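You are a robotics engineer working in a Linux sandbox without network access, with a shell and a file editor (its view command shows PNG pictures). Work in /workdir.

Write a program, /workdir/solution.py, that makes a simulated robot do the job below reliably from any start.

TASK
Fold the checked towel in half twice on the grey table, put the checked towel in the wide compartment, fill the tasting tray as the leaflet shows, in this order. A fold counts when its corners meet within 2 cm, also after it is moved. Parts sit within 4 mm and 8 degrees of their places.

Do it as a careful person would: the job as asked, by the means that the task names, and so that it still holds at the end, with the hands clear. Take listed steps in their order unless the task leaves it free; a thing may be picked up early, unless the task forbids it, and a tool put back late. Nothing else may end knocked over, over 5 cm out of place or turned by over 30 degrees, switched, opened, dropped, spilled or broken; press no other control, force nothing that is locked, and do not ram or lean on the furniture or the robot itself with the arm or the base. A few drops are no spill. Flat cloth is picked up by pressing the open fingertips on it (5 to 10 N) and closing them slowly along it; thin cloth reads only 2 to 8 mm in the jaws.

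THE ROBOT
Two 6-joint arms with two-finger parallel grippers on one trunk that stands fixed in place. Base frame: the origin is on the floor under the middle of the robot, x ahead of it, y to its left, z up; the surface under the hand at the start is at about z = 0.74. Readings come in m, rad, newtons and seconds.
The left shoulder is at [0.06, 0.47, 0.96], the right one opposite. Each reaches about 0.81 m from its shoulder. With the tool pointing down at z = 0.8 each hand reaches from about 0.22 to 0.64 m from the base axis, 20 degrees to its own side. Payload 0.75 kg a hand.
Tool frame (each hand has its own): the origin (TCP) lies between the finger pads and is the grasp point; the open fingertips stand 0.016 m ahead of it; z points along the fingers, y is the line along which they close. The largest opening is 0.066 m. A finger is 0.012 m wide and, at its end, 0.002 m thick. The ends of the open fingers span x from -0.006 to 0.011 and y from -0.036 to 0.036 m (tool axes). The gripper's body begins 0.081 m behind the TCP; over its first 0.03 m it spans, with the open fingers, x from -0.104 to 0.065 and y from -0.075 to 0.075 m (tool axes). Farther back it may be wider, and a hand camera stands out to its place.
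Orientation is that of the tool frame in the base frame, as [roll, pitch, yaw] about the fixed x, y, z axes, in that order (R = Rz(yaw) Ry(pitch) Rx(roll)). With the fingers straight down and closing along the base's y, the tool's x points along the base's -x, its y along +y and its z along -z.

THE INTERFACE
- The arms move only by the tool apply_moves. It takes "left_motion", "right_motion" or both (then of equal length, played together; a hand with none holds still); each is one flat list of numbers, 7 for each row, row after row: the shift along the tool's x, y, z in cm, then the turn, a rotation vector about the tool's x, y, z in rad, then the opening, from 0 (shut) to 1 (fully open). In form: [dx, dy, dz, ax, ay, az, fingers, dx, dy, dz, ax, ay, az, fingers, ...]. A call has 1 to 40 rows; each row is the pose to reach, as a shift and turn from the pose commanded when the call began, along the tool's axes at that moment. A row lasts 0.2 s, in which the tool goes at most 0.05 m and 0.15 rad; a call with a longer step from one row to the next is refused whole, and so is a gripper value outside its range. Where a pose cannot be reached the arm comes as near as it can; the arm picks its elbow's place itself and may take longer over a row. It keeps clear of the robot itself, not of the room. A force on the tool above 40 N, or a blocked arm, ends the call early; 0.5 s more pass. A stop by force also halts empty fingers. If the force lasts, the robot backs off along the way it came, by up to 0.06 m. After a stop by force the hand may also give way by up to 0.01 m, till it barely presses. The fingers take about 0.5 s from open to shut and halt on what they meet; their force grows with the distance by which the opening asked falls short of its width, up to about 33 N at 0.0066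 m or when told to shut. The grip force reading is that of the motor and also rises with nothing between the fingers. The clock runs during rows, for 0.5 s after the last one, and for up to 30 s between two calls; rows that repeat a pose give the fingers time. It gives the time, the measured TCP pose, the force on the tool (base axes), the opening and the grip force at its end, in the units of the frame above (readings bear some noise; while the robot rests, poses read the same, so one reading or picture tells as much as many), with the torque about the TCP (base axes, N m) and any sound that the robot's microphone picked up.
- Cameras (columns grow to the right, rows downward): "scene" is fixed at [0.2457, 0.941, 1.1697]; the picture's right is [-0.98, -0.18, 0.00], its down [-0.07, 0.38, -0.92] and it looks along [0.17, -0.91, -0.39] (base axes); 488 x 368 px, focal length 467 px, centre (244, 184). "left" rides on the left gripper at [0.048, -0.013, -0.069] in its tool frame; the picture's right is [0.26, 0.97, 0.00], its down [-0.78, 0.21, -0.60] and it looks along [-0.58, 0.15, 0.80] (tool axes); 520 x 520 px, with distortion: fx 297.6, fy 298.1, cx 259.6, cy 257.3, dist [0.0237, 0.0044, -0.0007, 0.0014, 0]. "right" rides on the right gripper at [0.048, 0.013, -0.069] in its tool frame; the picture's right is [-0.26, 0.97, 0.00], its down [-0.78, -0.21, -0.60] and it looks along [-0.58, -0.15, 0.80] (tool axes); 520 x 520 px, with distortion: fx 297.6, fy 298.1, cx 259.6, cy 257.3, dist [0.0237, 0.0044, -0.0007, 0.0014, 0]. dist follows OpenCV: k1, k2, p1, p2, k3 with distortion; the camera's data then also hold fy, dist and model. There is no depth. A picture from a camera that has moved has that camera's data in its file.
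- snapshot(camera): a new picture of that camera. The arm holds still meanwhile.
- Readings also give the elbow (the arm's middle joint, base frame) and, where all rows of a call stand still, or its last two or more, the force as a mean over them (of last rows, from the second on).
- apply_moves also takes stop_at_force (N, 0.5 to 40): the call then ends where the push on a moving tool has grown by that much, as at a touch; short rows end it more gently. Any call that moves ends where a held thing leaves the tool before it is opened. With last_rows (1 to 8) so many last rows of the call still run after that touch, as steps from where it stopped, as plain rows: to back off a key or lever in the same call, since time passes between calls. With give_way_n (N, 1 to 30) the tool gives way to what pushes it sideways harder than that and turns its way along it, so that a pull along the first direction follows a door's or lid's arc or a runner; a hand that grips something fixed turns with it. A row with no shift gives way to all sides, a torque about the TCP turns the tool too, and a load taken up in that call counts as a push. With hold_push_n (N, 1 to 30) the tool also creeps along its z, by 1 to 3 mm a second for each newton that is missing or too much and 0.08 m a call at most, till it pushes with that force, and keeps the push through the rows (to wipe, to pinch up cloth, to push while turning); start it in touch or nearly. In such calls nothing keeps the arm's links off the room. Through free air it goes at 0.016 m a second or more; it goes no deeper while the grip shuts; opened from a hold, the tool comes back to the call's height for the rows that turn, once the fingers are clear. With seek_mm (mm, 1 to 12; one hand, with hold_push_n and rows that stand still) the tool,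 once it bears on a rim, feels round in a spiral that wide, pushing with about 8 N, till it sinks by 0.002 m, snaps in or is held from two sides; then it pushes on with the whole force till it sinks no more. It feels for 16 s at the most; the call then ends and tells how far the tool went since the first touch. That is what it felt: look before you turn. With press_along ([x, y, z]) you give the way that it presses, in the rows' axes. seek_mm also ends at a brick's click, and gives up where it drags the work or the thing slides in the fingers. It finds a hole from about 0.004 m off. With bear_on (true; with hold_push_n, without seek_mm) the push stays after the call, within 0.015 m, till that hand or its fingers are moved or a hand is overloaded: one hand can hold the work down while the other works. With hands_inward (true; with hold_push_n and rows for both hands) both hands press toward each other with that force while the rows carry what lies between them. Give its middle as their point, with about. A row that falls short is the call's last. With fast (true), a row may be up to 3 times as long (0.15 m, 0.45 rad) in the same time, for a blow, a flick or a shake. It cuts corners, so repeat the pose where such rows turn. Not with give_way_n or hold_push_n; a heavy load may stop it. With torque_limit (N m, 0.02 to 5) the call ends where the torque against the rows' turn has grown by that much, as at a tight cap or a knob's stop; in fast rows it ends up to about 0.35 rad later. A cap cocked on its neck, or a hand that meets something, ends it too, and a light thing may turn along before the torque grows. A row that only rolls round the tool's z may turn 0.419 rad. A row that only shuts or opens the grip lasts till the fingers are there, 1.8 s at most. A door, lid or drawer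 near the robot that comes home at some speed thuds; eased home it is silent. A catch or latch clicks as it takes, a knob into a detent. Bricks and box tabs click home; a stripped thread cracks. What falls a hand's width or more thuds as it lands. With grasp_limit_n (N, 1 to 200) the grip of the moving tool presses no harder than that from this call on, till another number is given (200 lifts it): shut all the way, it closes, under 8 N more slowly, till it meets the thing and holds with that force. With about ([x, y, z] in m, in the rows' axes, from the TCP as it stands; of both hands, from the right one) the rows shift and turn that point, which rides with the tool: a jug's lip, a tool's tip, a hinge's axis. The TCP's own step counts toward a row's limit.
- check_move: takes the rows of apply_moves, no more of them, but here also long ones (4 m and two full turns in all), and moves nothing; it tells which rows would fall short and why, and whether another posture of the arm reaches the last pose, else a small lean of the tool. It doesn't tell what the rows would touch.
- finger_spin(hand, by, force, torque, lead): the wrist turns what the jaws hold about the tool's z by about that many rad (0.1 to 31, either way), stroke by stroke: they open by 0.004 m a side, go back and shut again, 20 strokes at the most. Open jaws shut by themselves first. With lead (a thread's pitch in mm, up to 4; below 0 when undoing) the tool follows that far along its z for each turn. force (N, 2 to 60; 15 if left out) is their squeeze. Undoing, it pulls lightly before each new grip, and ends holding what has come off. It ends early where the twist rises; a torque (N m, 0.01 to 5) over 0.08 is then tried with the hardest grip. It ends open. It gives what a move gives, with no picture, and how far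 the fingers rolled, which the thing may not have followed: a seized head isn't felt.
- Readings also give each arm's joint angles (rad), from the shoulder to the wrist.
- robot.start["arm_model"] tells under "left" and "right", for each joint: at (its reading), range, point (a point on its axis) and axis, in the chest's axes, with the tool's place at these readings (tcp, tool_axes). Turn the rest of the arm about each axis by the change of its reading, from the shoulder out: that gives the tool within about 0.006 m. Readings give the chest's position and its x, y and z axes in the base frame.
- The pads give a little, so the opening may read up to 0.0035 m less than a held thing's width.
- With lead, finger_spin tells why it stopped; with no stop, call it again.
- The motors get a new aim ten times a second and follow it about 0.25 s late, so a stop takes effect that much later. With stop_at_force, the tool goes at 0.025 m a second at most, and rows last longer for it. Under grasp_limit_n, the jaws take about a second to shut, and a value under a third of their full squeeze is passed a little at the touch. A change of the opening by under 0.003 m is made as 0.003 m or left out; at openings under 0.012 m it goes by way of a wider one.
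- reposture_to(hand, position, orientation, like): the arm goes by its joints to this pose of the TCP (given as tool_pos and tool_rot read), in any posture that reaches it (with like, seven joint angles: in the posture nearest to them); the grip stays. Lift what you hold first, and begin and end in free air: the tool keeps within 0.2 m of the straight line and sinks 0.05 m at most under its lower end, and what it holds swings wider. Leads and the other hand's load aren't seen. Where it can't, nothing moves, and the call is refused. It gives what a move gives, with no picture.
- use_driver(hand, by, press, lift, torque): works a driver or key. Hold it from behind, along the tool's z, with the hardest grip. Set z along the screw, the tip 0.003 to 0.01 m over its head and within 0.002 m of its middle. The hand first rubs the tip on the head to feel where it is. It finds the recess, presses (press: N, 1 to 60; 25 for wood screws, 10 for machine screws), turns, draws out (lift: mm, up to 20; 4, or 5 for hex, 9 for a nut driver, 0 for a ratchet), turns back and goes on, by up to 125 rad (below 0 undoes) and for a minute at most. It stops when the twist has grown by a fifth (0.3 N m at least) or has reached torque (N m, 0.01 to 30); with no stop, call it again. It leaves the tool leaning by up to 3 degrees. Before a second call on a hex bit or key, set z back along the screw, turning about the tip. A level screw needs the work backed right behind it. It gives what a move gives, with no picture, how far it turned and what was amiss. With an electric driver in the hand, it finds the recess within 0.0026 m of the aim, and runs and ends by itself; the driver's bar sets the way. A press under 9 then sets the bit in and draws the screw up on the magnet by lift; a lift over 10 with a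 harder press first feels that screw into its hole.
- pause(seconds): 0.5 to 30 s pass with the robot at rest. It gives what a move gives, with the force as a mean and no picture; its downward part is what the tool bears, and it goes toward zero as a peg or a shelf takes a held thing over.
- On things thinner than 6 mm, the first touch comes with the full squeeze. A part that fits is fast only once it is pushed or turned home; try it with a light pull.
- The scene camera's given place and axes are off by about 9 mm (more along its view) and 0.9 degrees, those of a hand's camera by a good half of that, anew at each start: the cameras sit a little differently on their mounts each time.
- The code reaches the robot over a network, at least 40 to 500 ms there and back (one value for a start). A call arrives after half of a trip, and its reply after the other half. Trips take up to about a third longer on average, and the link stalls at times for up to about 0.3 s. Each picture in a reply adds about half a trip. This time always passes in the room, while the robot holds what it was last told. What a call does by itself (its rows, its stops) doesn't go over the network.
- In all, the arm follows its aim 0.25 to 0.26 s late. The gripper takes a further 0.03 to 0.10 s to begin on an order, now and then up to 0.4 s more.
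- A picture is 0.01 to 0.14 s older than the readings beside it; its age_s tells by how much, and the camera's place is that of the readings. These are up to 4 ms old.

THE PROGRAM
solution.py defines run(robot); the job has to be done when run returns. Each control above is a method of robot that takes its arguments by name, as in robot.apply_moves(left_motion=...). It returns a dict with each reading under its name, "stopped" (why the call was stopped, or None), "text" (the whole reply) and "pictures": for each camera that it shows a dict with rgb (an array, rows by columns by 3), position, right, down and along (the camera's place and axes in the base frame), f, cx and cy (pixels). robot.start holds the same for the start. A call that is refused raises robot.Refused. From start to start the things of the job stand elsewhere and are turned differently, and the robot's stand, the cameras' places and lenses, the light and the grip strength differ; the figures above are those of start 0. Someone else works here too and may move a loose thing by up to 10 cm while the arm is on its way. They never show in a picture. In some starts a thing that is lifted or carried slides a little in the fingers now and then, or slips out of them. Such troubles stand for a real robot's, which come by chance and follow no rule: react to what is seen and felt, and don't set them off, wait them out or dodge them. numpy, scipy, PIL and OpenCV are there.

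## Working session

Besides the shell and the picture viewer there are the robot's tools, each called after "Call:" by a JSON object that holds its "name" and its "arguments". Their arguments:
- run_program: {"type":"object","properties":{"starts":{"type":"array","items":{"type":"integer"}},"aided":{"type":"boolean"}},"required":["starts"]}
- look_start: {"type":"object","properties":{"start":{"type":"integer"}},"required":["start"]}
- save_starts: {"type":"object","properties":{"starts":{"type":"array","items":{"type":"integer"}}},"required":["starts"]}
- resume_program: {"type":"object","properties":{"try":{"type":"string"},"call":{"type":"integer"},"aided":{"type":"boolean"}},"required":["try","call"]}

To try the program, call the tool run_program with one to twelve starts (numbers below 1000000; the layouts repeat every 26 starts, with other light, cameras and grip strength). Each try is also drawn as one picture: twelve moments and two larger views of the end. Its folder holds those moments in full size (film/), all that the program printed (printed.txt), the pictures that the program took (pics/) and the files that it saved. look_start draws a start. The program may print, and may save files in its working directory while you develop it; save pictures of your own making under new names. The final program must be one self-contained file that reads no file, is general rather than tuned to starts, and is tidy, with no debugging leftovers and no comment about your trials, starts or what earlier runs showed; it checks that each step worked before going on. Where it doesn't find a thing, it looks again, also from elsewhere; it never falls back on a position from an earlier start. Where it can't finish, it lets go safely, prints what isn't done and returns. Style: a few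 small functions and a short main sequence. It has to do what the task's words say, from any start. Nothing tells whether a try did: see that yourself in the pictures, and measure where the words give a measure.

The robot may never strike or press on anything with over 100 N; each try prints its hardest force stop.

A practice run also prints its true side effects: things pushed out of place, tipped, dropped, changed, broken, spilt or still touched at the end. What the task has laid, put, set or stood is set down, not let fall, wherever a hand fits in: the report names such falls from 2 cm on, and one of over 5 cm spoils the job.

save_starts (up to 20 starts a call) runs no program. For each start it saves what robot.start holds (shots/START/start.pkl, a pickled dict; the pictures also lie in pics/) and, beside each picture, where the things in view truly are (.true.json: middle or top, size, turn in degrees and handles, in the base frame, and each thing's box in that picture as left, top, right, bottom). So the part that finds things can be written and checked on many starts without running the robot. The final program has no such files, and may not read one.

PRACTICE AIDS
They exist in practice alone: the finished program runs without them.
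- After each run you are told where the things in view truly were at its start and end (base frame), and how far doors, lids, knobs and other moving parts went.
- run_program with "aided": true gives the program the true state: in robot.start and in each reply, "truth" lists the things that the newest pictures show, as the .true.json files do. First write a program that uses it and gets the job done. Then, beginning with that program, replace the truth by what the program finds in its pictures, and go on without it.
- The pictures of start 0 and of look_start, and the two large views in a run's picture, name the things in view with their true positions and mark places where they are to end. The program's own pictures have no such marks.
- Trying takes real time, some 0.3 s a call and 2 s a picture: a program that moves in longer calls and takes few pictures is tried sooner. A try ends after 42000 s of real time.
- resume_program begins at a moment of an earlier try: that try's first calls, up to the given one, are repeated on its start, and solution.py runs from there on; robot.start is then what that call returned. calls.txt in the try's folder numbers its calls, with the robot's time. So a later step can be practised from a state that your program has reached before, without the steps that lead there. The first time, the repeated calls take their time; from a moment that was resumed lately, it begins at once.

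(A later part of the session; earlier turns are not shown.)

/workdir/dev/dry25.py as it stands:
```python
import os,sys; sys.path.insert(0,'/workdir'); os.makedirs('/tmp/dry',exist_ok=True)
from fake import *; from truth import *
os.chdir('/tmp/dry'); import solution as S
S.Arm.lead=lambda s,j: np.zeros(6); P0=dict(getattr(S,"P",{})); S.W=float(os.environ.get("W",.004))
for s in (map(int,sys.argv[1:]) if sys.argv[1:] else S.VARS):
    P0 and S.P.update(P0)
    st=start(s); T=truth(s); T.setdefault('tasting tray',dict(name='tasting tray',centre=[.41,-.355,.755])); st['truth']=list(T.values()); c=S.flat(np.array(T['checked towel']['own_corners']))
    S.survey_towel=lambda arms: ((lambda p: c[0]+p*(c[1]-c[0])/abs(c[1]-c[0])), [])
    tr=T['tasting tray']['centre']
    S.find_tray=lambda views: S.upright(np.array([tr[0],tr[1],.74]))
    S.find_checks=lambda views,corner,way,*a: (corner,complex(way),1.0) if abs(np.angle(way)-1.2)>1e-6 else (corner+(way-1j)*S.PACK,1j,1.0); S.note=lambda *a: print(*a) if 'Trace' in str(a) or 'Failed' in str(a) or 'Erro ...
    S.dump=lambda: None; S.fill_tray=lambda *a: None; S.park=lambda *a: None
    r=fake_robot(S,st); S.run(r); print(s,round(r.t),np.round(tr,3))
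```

```bash
cd /workdir/dev && ls && cat parts/p5c_fold.py
```

```text
ba_finger.pkl
ba_finger.py
ba_tray.pkl
ba_tray.py
bias23.py
budget.py
build.sh
cal1.py
cal2.py
cal3.py
cal4.py
cal5.py
calall.py
calls.py
chk21.py
col0.py
col1.py
col2.py
dbg20.py
dbg21.py
dry10.py
dry11.py
dry12.py
dry14.py
dry21.py
dry22.py
dry24.py
dry25.py
dry31.py
dry7.py
dry9.py
edge0.py
fake.py
final_033.py
final_next.py
fits.py
fl.py
fr.py
fr2.py
fric.pkl
fric.py
fric2.py
fric3.py
fric4.py
fric5.py
ft.py
ft2.py
ft3.npy
ft3.py
full1.py
g1.py
geo.py
handshape.py
insp.py
insp2.py
insp3.py
kin0.py
lastpics.py
lat0.py
lat1.py
lat2.py
lat3.py
lib.py
lid23.py
loc0.py
m.png
meet0.py
meet1.py
mkfinal.py
mkid.py
mkstate.py
mkviews.py
mont.py
p5b_cloth_032.bak
p5c_fold_032.bak
parts
pk0.py
pk1.py
pk2.py
prof0.py
reach7.py
rep.sh
rep2.py
replay.py
retrypics.py
roll.py
sett.py
show.py
sim
sp.py
st.py
stages.py
stale.py
stale2.py
tagpics.py
tb0.py
tb1.py
toppics.py
tr.py
tray0.py
truth.py
views.pkl
vis0.py
vw.py
zoomparts.py


# ---------------------------------------------------------------- folding the towel

HALF = 0.147              # width of the towel when it is folded once
PACK = -0.072 - 0.097j    # middle of the twice folded towel, from its corners
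INSET = 0.084             # how far from the hems the strip's end is taken
AT_END = 0.0022, 0.003    # heights of the pinning finger on two layers
AT_FOLD = 0.0025, 0.0035  # and on four
HANGING = np.array([[1, 0, 0], [0, 0, -1], [0, 1, 0.0]])      # the plane in which the lifted strip hangs


def retried(step, arms, *arguments):
    """Do a step that finds and takes the towel; let go and start it afresh if it fails."""
    for spare in (2, 1, 0):
        try:
            return step(arms, *arguments, spare)
        except Failed:
            trace("AGAIN", why())
            if not spare:
                raise
            hands_off(arms)


def take_middle_line(arms, _):
    """Find the towel and the tray, and lift the towel a little by both ends of its middle line."""
    sheet, views = survey_towel(arms)
    tray = find_tray([view for view in views if view.arm.side < 0])
    trace("calib", arms, sheet)
    spots = sheet(TOWEL / 2 - 0.002 + np.array([0.175j, -0.177j]))
    yaw = degrees((spots[0] - spots[1]) / 1j)
    plans = {arm: top_pinch(spot, yaw - 90 * arm.side, 0.72) for arm, spot in zip(arms, spots)}
    move({arm: arm.nearest(shifted(path[0], 0.07 * UP)) for arm, (path, _) in plans.items()}, dict.fromkeys(arms, 0.72))
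    grips = pinch(plans, 7)
    carry(grips, [(middle_of(grips), 0.05, 0, 0)])
    return grips, yaw, tray


def fold_once(grips, yaw, tray):
    """Lay the hanging towel down with the fold towards the robot. Gives the middle of the fold."""
    fold = tray.real - 0.135 + 1j * max(0, tray.imag + 0.391)
    carry(grips, [(fold + ahead, height, -yaw, 0) for ahead, height in ((0.225, 0.165), (0.195, 0.12), (0.11, 0.05), (0.012, 0.01))])
    release(grips, 0.35)
    trace("fold1")
    return fold


def pull_flat(arm, fold):
    """Draw the once folded towel to the left, which lets the creases run out of its right end."""
    slide(arm, [pose(aim(0, -90), over(fold + HALF / 2 + 1j * y, 0.004), TIP) for y in np.linspace(0.1, 0.155, 9)])


def find_end(arms, fold):
    """The top corner at the right end of the once folded towel, and the way from its fold to its hems."""
    move({arm: arm.nearest(pose(aim(-10, -30 * arm.side), over(fold + 0.05 + 0.15j * arm.side, 0.16)))
          for arm in arms}, dict.fromkeys(arms, 1))
    views = [arm.look() for arm in arms]
    corner, way, share = find_checks(views, fold + HALF - 0.2j, 1, (0, -0.145 + 0.4j), -0.043 + 0.007j, 0.746, 0.08)
    if share < 0.5:
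        raise Failed("the towel does not lie flat after the first fold")
    corner, way, share = find_checks(views, corner, way, (0, -0.145 + 0.15j), -0.043 + 0.007j, 0.746, 0.014, 5)
    trace("see", 1, corner, way, share)
    return corner, way


def take_end(arms, fold, meeting, spare):
    """Pinch both layers of the once folded towel at its right end, while the left hand watches the `meeting` place."""
    left, right = arms
    if spare < 2:
        trace("probe")
        pull_flat(left, fold)
        trace("laid")
    corner, way = find_end(arms, fold + 0.04j * (2 - spare))
    end = corner - INSET * way
    plan = edge_pinch(end, -1j * way, AT_END)
    move({right: shifted(plan[0][0], 0.04 * UP), left: gaze(left, over(end.real + 0.015 + meeting - 0.07j, 0.035), 0.28, 35, -80)})
    grips = as_held(pinch({right: plan}, 10))
    if right.width < (0.0035 if spare else 0.001):
        raise Failed("the fingers missed a layer of the towel")
    return grips, -degrees(way)


def fold_again(arms, grips, yaw, meeting):
    """Take the strip's right end over to its left end. Gives the place of the corners, and the way from fold to hems."""
    (left, right), start = arms, middle_of(grips)
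    line = start.real + meeting
    carry(grips, [(start + 0.01j, 0.06, yaw, 0), (start - 0.02j, 0.19, yaw, 0), (line - 0.26j, 0.19, yaw, 0),
                  (line - 0.2j, 0.17, yaw, 15j)], 0.02)
    view = left.look()
    trace("top")
    corner, way, share = find_checks([view], line + INSET, 1, (0, -0.145 - 0.13j), -0.043 - 0.043j, 0.746, 0.04)
    trace("see", 2, corner, way, share)
    held, slant, share = find_checks([view], INSET + 0.04j, 1, (0.04 - INSET - 0.045j, -0.04 - INSET - 0.1j), -0.043 - 0.007j,
                                     0, 0.024, 6, pose(HANGING, right.tip))
    trace("hang", np.array([held.real, held.imag]), degrees(slant), float(share))
    held = held - INSET * (slant - 1) if share > 0.6 else INSET + 0.033j
    flap = 0.0555 if 0.026 < held.imag < 0.041 else (held.imag - 0.004) % CHECK + 0.025
    move({left: shifted(left.goal, np.array([0, 0.07, 0.02]))})
    goal, yaw = corner + (0.011 - held.real - flap * 1j) * way, yaw + degrees(way)
    carry(grips, [(goal - 0.085j * way, 0.095, yaw, 20j), (goal - 0.026j * way, 0.04, yaw, 20j)], give=-1j)
    carry(grips, [(goal, 0.0125, yaw, 20j)], give=-1j)
    left.look()  # DEV
    trace("down", right.tip - over(goal, .014))
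    shed(right, 1j * way)
    return corner, way


def find_pack(arm, corner, way, z=0.751, turns=18):
    """The top corner of the twice folded towel and the way from its first fold to its hems, near these; and how flat it is."""
    views = []
    for aside in (-0.01 - 0.015j, -0.035 + 0.035j):
        move({arm: arm.nearest(pose(aim(-12, 0), over(corner + way * PACK + aside, 0.16)))}, {arm: 1})
        views.append(arm.look())
    corner, way, share = find_checks(views, corner, way, (0, -0.145 - 0.18j), -0.007 - 0.007j, z, 0.07, turns)
    trace("see", 0, corner, way, share)
    if share < 0.1:
        raise Failed("the folded towel is not where it was laid")
    return corner, way


def turn_pack(arm, corner, way, goal):
    """Press on the folded towel and slide it round, until its first fold faces the tray."""
    start, by = corner + way * PACK, 90 - degrees(way)
    on = lambda tilt, t: pose(aim(tilt, by * t), over(start + (goal - start) * t + 0.02j * np.sin(np.pi * t), 0.007), TIP)
    tilt = next((tilt for tilt in range(0, 39, 3)
                 if all(arm.reaches(shifted(on(tilt, t), np.array([0, 0.01, 0.033]))) for t in (0, 0.5, 1))), 39)
    slide(arm, [on(tilt, t) for t in np.linspace(0, 1, 17)])


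def take_pack(arms, middle, spare):
    """Take all four layers of the folded towel in the middle of its first fold, and lift that a little."""
    arm = arms[1]
    corner, way = find_pack(arm, middle - np.exp(1.2j) * PACK, np.exp(1.2j), turns=44)
    trace("twisted")
    if spare and abs(degrees(way) - 90) > 15:
        turn_pack(arm, corner, way, middle)
        raise Failed("the towel has slipped while it was turned")
    plan = edge_pinch(corner + way * (-HALF + 1j * PACK.imag), -way, AT_FOLD)
    move({arm: arm.nearest(shifted(plan[0][0], 0.05 * UP))}, {arm: 1})
    grips = as_held(pinch({arm: plan}, 10))
    carry(grips, [(middle_of(grips) + 0.012 * way, 0.035, 0, 0)], 0.015)
    arm.look()  # DEV
    trace("lift", [arm.width])
    if spare and arm.width < 0.0025:
        carry(grips, [(middle_of(grips) - 0.01 * way, height, 0, 0) for height in (0.02, 0.01)], 0.015)
        raise Failed("the fingers missed a layer of the towel")
    return grips, 90 - degrees(way)


def stow(arm, grips, yaw, middle):
    """Draw the folded towel by its first fold into the wide compartment, whose middle is given."""
    carry(grips, [(middle_of(grips) - 0.02j, 0.085, 0, 0), (middle + 0.05j, 0.085, yaw, 0)], 0.015)
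    trace("over")
    carry(grips, [(middle - 0.002j, 0.06, yaw, 0), (middle - 0.042j, 0.03, yaw, 0), (middle - 0.042j, 0.016, yaw, 0)], 0.015)
    trace("in")
    release([arm], 0.45)
    corner, way = find_pack(arm, middle - 1j * PACK, 1j, 0.759)
    trace("end")
    if abs(corner + way * PACK - middle) > 0.04:
        raise Failed("the towel does not lie within the wide compartment")


def put_away_towel(arms):
    """Fold the towel twice and put it in the tray. Gives the tray's pose."""
    left, right = arms
    grips, yaw, tray = retried(take_middle_line, arms)
    middle = flat(tray[:3, 3])
    fold, meeting = fold_once(grips, yaw, middle), 1j * max(middle.imag + 0.37, 0)
    corner, way = find_pack(right, *fold_again(arms, *retried(take_end, arms, fold, meeting), meeting))
    trace("fold2")
    move({left: gaze(left, over(middle + 0.25j, 0.02), 0.36, 45, -80)})
    turn_pack(right, corner, way, middle + 0.288j)
    stow(right, *retried(take_pack, arms, middle + 0.288j), middle - 0.041j)
    return tray
```

```bash
cd /workdir/dev && sed -i 's/AT_FOLD = 0.0025, 0.0035  #/AT_FOLD = 0.0027, 0.0035  #/; s/corner + (0.011 - held.real/corner + (0.0095 - held.real/' parts/p5c_fold.py && grep -n "AT_FOLD =\|held.real - flap" parts/p5c_fold.py && python3 mkfinal.py && wc /workdir/solution.py && timeout 500 python3 dry25.py 0 3 2>&1 | tail -12
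```

```text
9:AT_FOLD = 0.0027, 0.0035  # and on four
99:    goal, yaw = corner + (0.0095 - held.real - flap * 1j) * way, yaw + degrees(way)
1700 lines; longest 133
 1699 10775 83666 /workdir/solution.py
0 102 [ 0.41  -0.355  0.755]
3 102 [ 0.46  -0.355  0.755]
```

```bash
cd /workdir && sed -n 1,420p solution.py
```

```text
"""Fold the checked towel twice, put it in the tray's wide compartment, and fill the tasting tray as its leaflet shows.

The arms are first calibrated on the towel's pattern. Both hands make the first fold; the right hand makes the second
one, and draws the towel into the tray. The left hand then fetches pot, dipper, lid and jars, and the right one seats them.
"""

import cv2
import numpy as np
from scipy import ndimage
from scipy.spatial.transform import Rotation

TABLE = 0.740
JAWS = 0.066                              # largest opening
TIP = np.array([0.0036, 0.0, 0.0159])     # middle of the fingertips, in the tool frame
UP = np.array([0.0, 0.0, 1.0])
JOINTS = [0, 1, 3, 4, 5, 6]               # the readings that belong to real joints
SLACK = np.array([0.04, 0.37, 0.36, 0.15, 0.15, 0.12])     # degrees by which friction holds a joint behind its command
SAG = np.array([0, 0.33, 0.39, 0, 0.05, 0])                # and by which its weight takes it off besides


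class Failed(Exception):
    """A step did not work out."""


# ---------------------------------------------------------------- geometry

def norm(v):
    return np.linalg.norm(v, axis=-1)


def unit(v):
    return v / np.maximum(norm(v), 1e-12)[..., None]


def turn(vector):
    return cv2.Rodrigues(np.asarray(vector, float))[0]


def angle_of(rot):
    return Rotation.from_matrix(rot).as_rotvec()


def at(xy, z):
    return np.array([xy[0], xy[1], z])


def pose(rot, origin, point=(0, 0, 0)):
    """The 4x4 pose with this orientation whose own `point` lies at `origin`."""
    matrix = np.eye(4)
    matrix[:3, :3] = rot
    matrix[:3, 3] = origin - rot @ np.asarray(point, float)
    return matrix


def place(frame, points):
    return np.asarray(points, float) @ frame[:3, :3].T + frame[:3, 3]


def shifted(frame, by):
    return pose(frame[:3, :3], frame[:3, 3] + by)


def upright(foot, heading=0.0):
    return pose(turn(np.radians(heading) * UP), foot)


def nudge(six):
    return pose(turn(six[:3]), six[3:])


def aim(tilt=0.0, heading=0.0, spin=0.0):
    """Fingers down, leaning `tilt` degrees towards `heading`, then spun about their own axis."""
    lean = Rotation.from_euler("ZY", [heading, -tilt], degrees=True).as_matrix()
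    return lean @ np.diag([-1.0, 1.0, -1.0]) @ turn(np.radians(spin) * UP)


def between(start, end, count):
    spin = angle_of(start[:3, :3].T @ end[:3, :3])
    return [pose(start[:3, :3] @ turn(spin * t), start[:3, 3] * (1 - t) + end[:3, 3] * t)
            for t in np.arange(1, count + 1) / count]


def distance(one, other):
    """How far two poses are apart, with a turn counted at the end of a 10 cm lever."""
    return max(norm(one[:3, 3] - other[:3, 3]), 0.1 * norm(angle_of(one[:3, :3].T @ other[:3, :3])))


def flat(points):
    """x and y as complex numbers."""
    return points[..., 0] + 1j * points[..., 1]


def at_height(places, z):
    return np.stack([np.real(places), np.imag(places), np.full(np.shape(places), z)], -1)


def best_fit(residuals, count, rounds):
    """Robust least squares, with residuals in units of their noise and the numbers in units of their spread."""
    numbers = np.zeros(count)
    for k in range(rounds):
        now = residuals(numbers)
        slopes = np.array([residuals(numbers + step) - now for step in 1e-4 * np.eye(count)]).T * 1e4
        weights = 1 / (1 + (now / max(2.0, 30 * 0.4 ** k)) ** 2)
        numbers -= np.linalg.solve(slopes.T @ (slopes * weights[:, None]) + np.eye(count),
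                                   slopes.T @ (now * weights) + numbers)
    return numbers, residuals(numbers)


def rows_needed(start, end, step, swing=0.12):
    spin = norm(angle_of(start[:3, :3].T @ end[:3, :3]))
    return int(max(norm(end[:3, 3] - start[:3, 3]) / step, spin / min(swing, 6 * step))) + 1


# ---------------------------------------------------------------- arms

class Arm:
    """One arm. Poses given to it and taken from it are true ones, corrected by its calibration."""

    def __init__(self, robot, name, both):
        self.robot, self.name, self.both = robot, name, both
        self.side = 1 if name == "left" else -1
        model, chest = robot.start["arm_model"][name], np.array(robot.start["chest position"])
        self.zero, self.limits = np.array(model["at"])[JOINTS], np.array(model["range"])[JOINTS]
        self.points = np.array(model["point"])[JOINTS] + chest
        self.axes = unit(np.array(model["axis"])[JOINTS])
        self.home = pose(turn(angle_of(np.array(model["tool_axes"]).T)), model["tcp"] + chest)
        self.offsets = np.zeros(6)        # true minus read joint angles
        self.read(robot.start)
        self.mount = np.linalg.inv(self.reading) @ camera_pose(robot.start["pictures"][name])
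        self.remount = np.eye(4)          # true camera in the frame of the stated one
        self.grey = 0j                    # the tint that grey has in its camera
        self.opening = 1.0
        self.load = self.grip = None      # the part that it holds, and that part's pose in the tool frame
        self.heading = np.zeros(6)        # the way each joint last went
        self.command, self.goal = self.joints + self.lead(self.joints), self.tool

    def read(self, reply):
        get = lambda what: reply[f"{self.name}_{what}"]
        self.reading = pose(Rotation.from_euler("xyz", get("tool_rot")).as_matrix(), np.array(get("tool_pos")))
        self.joints = self.solve(self.reading, np.array(get("joint angles"))[JOINTS])
        self.width, self.squeeze = get("grip_width"), get("gripper_force")
        self.force = np.array(get("contact_force"))

    def sync(self):
        """Take the place where the arm stands as the one that is commanded."""
        self.command, self.goal = self.joints.copy(), self.tool

    def forward(self, joints):
        """Tool pose and Jacobian at these joint angles."""
        frame, axes, points = np.eye(4), [], []
        for axis, point, change in zip(self.axes, self.points, joints - self.zero):
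            axes.append(frame[:3, :3] @ axis)
            points.append(place(frame, point))
            frame = frame @ pose(turn(axis * change), point, point)
        frame = frame @ self.home
        return frame, np.vstack([np.cross(axes, frame[:3, 3] - points).T, np.transpose(axes)])

    def solve(self, goal, joints):
        """Joint angles nearest to `joints` that give the pose, or come closest to it."""
        for _ in range(25):
            frame, jacobian = self.forward(joints)
            error = np.r_[goal[:3, 3] - frame[:3, 3], angle_of(goal[:3, :3] @ frame[:3, :3].T)]
            if norm(error) < 2e-5:
                break
            step = np.linalg.solve(jacobian.T @ jacobian + 1e-5 * np.eye(6), jacobian.T @ error)
            joints = joints + step * min(1.0, 0.4 / max(abs(step).max(), 1e-9))
        return joints

    def posture(self, goal, near=np.zeros(6)):
        """True joint angles for the pose, with the wrist little twisted and like `near`; None if out of reach."""
        wrist = place(goal, [0, 0, -0.2]) - self.points[1]
        if norm(wrist) > 0.601:
            return None
        joints = self.solve(goal, np.array([np.arctan2(wrist[1], wrist[0]) * self.axes[0, 2], 0.5, 1.2, 0, 1.2, 0]))
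        if distance(self.forward(joints)[0], goal) > 1e-3:
            return None
        both = (np.array([joints, joints * [1, 1, 1, 1, -1, 1] + [0, 0, 0, np.pi, 0, np.pi]]) + np.pi) % (2 * np.pi) - np.pi
        within = [j for j in both if np.all(abs(j - self.offsets - self.limits.mean(1)) < np.ptp(self.limits, axis=1) / 2 - 0.012)]
        return min(within, key=lambda j: abs(j - near)[3:5].sum() + abs(j[3]) / 2, default=None)

    def reaches(self, goal, bend=0.0):
        """Whether the pose lies within reach, with the wrist bent by so many degrees at least."""
        joints = self.posture(goal)
        return joints is not None and abs(joints[3]) < 2.3 and abs(np.degrees(joints[4])) >= bend

    def nearest(self, goal):
        """The pose, drawn in towards the shoulder as far as it takes to reach it."""
        inward = unit(at(self.points[1] - goal[:3, 3], 0))
        for by in np.arange(0, 0.3, 0.01):
            if self.reaches(shifted(goal, by * inward)):
                return shifted(goal, by * inward)
        raise Failed(f"the {self.name} arm cannot reach a pose")

    def correction(self, joints, offsets):
        """What turns a pose read at these joint angles into the true one."""
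        return self.forward(joints + offsets)[0] @ np.linalg.inv(self.forward(joints)[0])

    @property
    def tool(self):
        return self.forward(self.joints + self.offsets)[0]

    @property
    def tip(self):
        return place(self.tool, TIP)

    def line(self, *goals, step=0.04):
        """Poses from the last goal along straight lines through these."""
        path = [self.goal]
        for goal in goals:
            path += between(path[-1], goal, rows_needed(path[-1], goal, step))
        return path[1:]

    def swing(self, *goals, step=0.035):
        """Joint angles from the present ones evenly through those of these poses, which spares the wrist a flip."""
        path = [self.solve(self.goal, self.joints + self.offsets)]
        for goal in goals:
            end = self.posture(goal, path[-1])
            if end is None:
                raise Failed(f"the {self.name} arm cannot reach a pose")
            count = max(rows_needed(self.forward(path[-1])[0], goal, step), int(abs(end - path[-1]).max() / 0.2))
            path += list(np.linspace(path[-1], end, count + 1)[1:])
        return path[1:]

    def lead(self, joints):
        """How far the command has to lie from these joint angles; the shoulder lags more the farther it reaches."""
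        shoulder, elbow = abs(self.forward(joints)[1][2, 1:3])
        burden = (5 * shoulder - 4 * elbow) * np.eye(6)[1]
        return np.radians((SLACK + 0.33 * burden) * self.heading - SAG - 0.66 * burden)

    def commands(self, path):
        """Joint commands for a path of poses or joint angles."""
        joints, out = self.joints + self.offsets, []
        for goal in path:
            wanted = goal if goal.ndim == 1 else self.solve(goal, joints)
            if goal.ndim == 2 and distance(self.forward(wanted)[0], goal) > 0.002:
                raise Failed(f"the {self.name} arm cannot reach a pose")
            moving = abs(wanted - joints) > 0.0012
            self.heading = np.where(moving, np.sign(wanted - joints), self.heading)
            out.append(wanted - self.offsets + self.lead(wanted))
            joints = wanted
        return np.clip(out, self.limits[:, 0] + 0.002, self.limits[:, 1] - 0.002)

    def rows(self, commands, openings):
        back = np.linalg.inv(self.forward(self.command)[0])
        return as_rows([back @ self.forward(joints)[0] for joints in commands], openings)

    def look(self):
        return View(self.robot.snapshot(camera=self.name)["pictures"][self.name], self)


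def both_arms(robot):
    arms = []
    arms += [Arm(robot, name, arms) for name in ("left", "right")]
    return arms


def as_rows(frames, openings):
    return [round(float(v), 5) for frame, opening in zip(frames, np.clip(openings, 0, 1))
            for v in (*100 * frame[:3, 3], *angle_of(frame[:3, :3]), opening)]


def evened(tables):
    """The arms' tables of joint commands and openings, with rows put in wherever a step is too long."""
    frames = [[arm.forward(row[:6])[0] for row in table] for arm, table in tables.items()]
    parts = np.max([[rows_needed(one, other, 0.043, 0.13) for one, other in zip(f, f[1:])] for f in frames], 0)
    if parts.max() == 1:
        return {arm: table[1:] for arm, table in tables.items()}
    times = np.concatenate([[0]] + [k + np.arange(1, count + 1) / count for k, count in enumerate(parts)])
    return evened({arm: np.transpose([np.interp(times, range(len(table)), column) for column in table.T])
                   for arm, table in tables.items()})


def send(rows, **options):
    """Play each arm's rows, and take up the readings."""
    arms = next(iter(rows)).both
    try:
        reply = arms[0].robot.apply_moves(**{f"{arm.name}_motion": numbers for arm, numbers in rows.items()}, **options)
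    except arms[0].robot.Refused as refusal:
        raise Failed(str(refusal))
    for arm in arms:
        arm.read(reply)
    return {"stopped": reply["stopped"] or ("the robot is in its own way" if "robot's body" in reply["text"] else None)}


def play(paths, openings=None, free=True, **options):
    """Move one or both arms along their paths; `openings` gives an arm's opening at the end, or for each row.

    `free` tells that the arms end in free air, where what they lag can be put down to friction alone.
    """
    count, tables = max(len(path) for path in paths.values()), {}
    for arm, path in paths.items():
        wanted = (openings or {}).get(arm, arm.opening)
        grips = np.linspace(arm.opening, wanted, count + 1)[1:] if np.isscalar(wanted) else np.array(wanted)
        commands = arm.commands(path + path[-1:] * (count - len(path)))
        tables[arm] = np.vstack([np.r_[arm.command, arm.opening], np.c_[commands, np.clip(grips, 0, 1)]])
    tables = evened(tables)
    for first in range(0, len(tables[arm]), 40):
        parts = {arm: table[first:first + 40] for arm, table in tables.items()}
        reply = send({arm: arm.rows(part[:, :6], part[:, 6]) for arm, part in parts.items()}, **options)
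        for arm, part in parts.items():
            arm.goal, arm.command, arm.opening = paths[arm][-1], part[-1, :6], float(part[-1, 6])
        if reply["stopped"]:
            for arm in paths:
                arm.sync()
            return reply
    for arm in paths if free else ():
        arm.command = arm.joints + arm.lead(arm.joints)
    return reply


def move(goals, openings=None, step=0.04, within=None, **options):
    """Take the arms to their poses together along straight lines, and correct until they are `within` so much."""
    count = max(rows_needed(arm.goal, goal, step) for arm, goal in goals.items())
    reply = play({arm: between(arm.goal, goal, count) + [goal] for arm, goal in goals.items()}, openings, **options)
    for _ in range(4 if within else 0):
        astray = {arm: [goal] * 2 for arm, goal in goals.items() if distance(arm.tool, goal) > within}
        if reply["stopped"] or not astray:
            break
        reply = play(astray)
    return reply


def rub(openings, paths=None, **options):
    """Rows for arms that bear on something: an opening for each row, and poses that keep the present push."""
    rows = {}
    for arm, grips in openings.items():
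        path = (paths or {}).get(arm, [arm.goal])
        frames = [np.linalg.inv(arm.goal) @ path[min(k, len(path) - 1)] for k in range(len(grips))]
        rows[arm] = as_rows(frames, grips)
        arm.command = arm.solve(arm.forward(arm.command)[0] @ frames[-1], arm.command)
        arm.goal, arm.opening = arm.goal @ frames[-1], float(np.clip(grips[-1], 0, 1))
    reply = send(rows, **options)
    for arm in openings if reply["stopped"] else ():
        arm.sync()
    return reply


# ---------------------------------------------------------------- pictures

def camera_pose(picture):
    axes = np.array([picture["right"], picture["down"], picture["along"]], float).T
    return pose(turn(angle_of(axes)), np.array(picture["position"], float))


class View:
    """A picture of a hand's camera, with the true pose of the camera and the tool."""

    def __init__(self, picture, arm):
        self.rgb, self.arm = picture["rgb"], arm
        self.lens = np.array([[picture["f"], 0, picture["cx"]], [0, picture["fy"], picture["cy"]], [0, 0, 1.0]])
        self.distortion = np.array(picture["dist"], float)
        self.joints, self.reading, self.width = arm.joints, arm.reading, arm.width
        self.logs = cv2.GaussianBlur(np.log(self.rgb.astype(np.float32) + 25), (0, 0), 0.8)
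        self.update()

    def update(self, offsets=None):
        """Work out the true poses from the arm's calibration."""
        arm = self.arm
        self.tool = arm.correction(self.joints, arm.offsets if offsets is None else offsets) @ self.reading
        self.camera = self.tool @ arm.mount @ arm.remount

    def project(self, points, camera=None):
        camera = self.camera if camera is None else camera
        local = (np.asarray(points, float) - camera[:3, 3]) @ camera[:3, :3]
        x, y = (np.clip(local[..., k] / np.maximum(local[..., 2], 1e-3), -3, 3) for k in (0, 1))
        k1, k2, p1, p2, _ = self.distortion
        r2 = x * x + y * y
        radial = 1 + k1 * r2 + k2 * r2 * r2
        bent = np.stack([x * radial + 2 * p1 * x * y + p2 * (r2 + 2 * x * x),
                         y * radial + p1 * (r2 + 2 * y * y) + 2 * p2 * x * y], -1)
        return bent * np.diag(self.lens)[:2] + self.lens[:2, 2]

    def rays(self, pixels):
        flat = cv2.undistortPoints(np.asarray(pixels, float).reshape(-1, 1, 2), self.lens, self.distortion)
        return np.c_[flat[:, 0], np.ones(len(flat))] @ self.camera[:3, :3].T

    def ground(self, pixels, z):
        """Where these pixels lie if they are at height z."""
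        rays, eye = self.rays(pixels), self.camera[:3, 3]
        return eye + rays * ((z - eye[2]) / np.minimum(rays[:, 2], -1e-3))[:, None]

    def clear(self, margin=8):
        """Mask of the pixels that the hand's own fingers leave free."""
        mask = np.zeros(self.rgb.shape[:2], np.uint8)
        for side in (-1, 1):
            shape = FINGER_HULL * [1, side, 1] + [0, side * self.width / 2, 0]
            shape = (shape[:, None] + (shape[None] - shape[:, None]) * np.linspace(0, 1, 5)[:, None, None, None])
            outline = self.project(place(self.tool, shape.reshape(-1, 3)))
            cv2.fillConvexPoly(mask, cv2.convexHull(outline.astype(np.int32)), 1)
        mask[[0, -1]] = mask[:, [0, -1]] = 1
        return cv2.dilate(mask, cv2.getStructuringElement(cv2.MORPH_ELLIPSE, (2 * margin + 1,) * 2)) == 0

    def plan(self, grid, image):
        """`image` as it appears at the 3-D points of `grid`."""
        pixels = self.project(grid).astype(np.float32)
        pixels[(grid - self.camera[:3, 3]) @ self.camera[:3, 2] < 0.02] = -9
        return cv2.remap(image, pixels[..., 0], pixels[..., 1], cv2.INTER_LINEAR)

    def edges(self, pixels, normals, span):
        """For each pixel, how far along its normal the strongest edge nearby lies, and its strength."""
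        along = np.arange(-span - 1, span + 1.01, 0.5)
        across = normals[:, ::-1] * [-1, 1]
        profile = 0
        for aside in (-1.5, 0, 1.5):
            spots = (pixels[:, None] + across[:, None] * aside + normals[:, None] * along[:, None]).astype(np.float32)
            profile += cv2.remap(self.logs, spots[..., 0], spots[..., 1], cv2.INTER_LINEAR,
                                 borderMode=cv2.BORDER_REPLICATE) / 3
        slope = norm(profile[:, 2:] - profile[:, :-2])
        before, here, after, along = slope[:, :-2], slope[:, 1:-1], slope[:, 2:], along[2:-2]
        score = np.where((here >= before) & (here >= after), here, 0) * np.exp(-0.8 * (along / span) ** 2)
        best = np.arange(len(pixels)), score.argmax(1)
        a, b, c = before[best], here[best], after[best]
        return along[best[1]] + np.clip(0.25 * (a - c) / np.minimum(a - 2 * b + c, -1e-6), -0.25, 0.25), score[best]

    def outline(self, points, tangents):
        """Pixels and picture normals of points on 3-D edges."""
        pixels = self.project(points)
        return pixels, unit(self.project(points + 1e-4 * tangents) - pixels)[:, ::-1] * [1, -1]

    def sweep(self, edges, shifts, mask, blur):
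```

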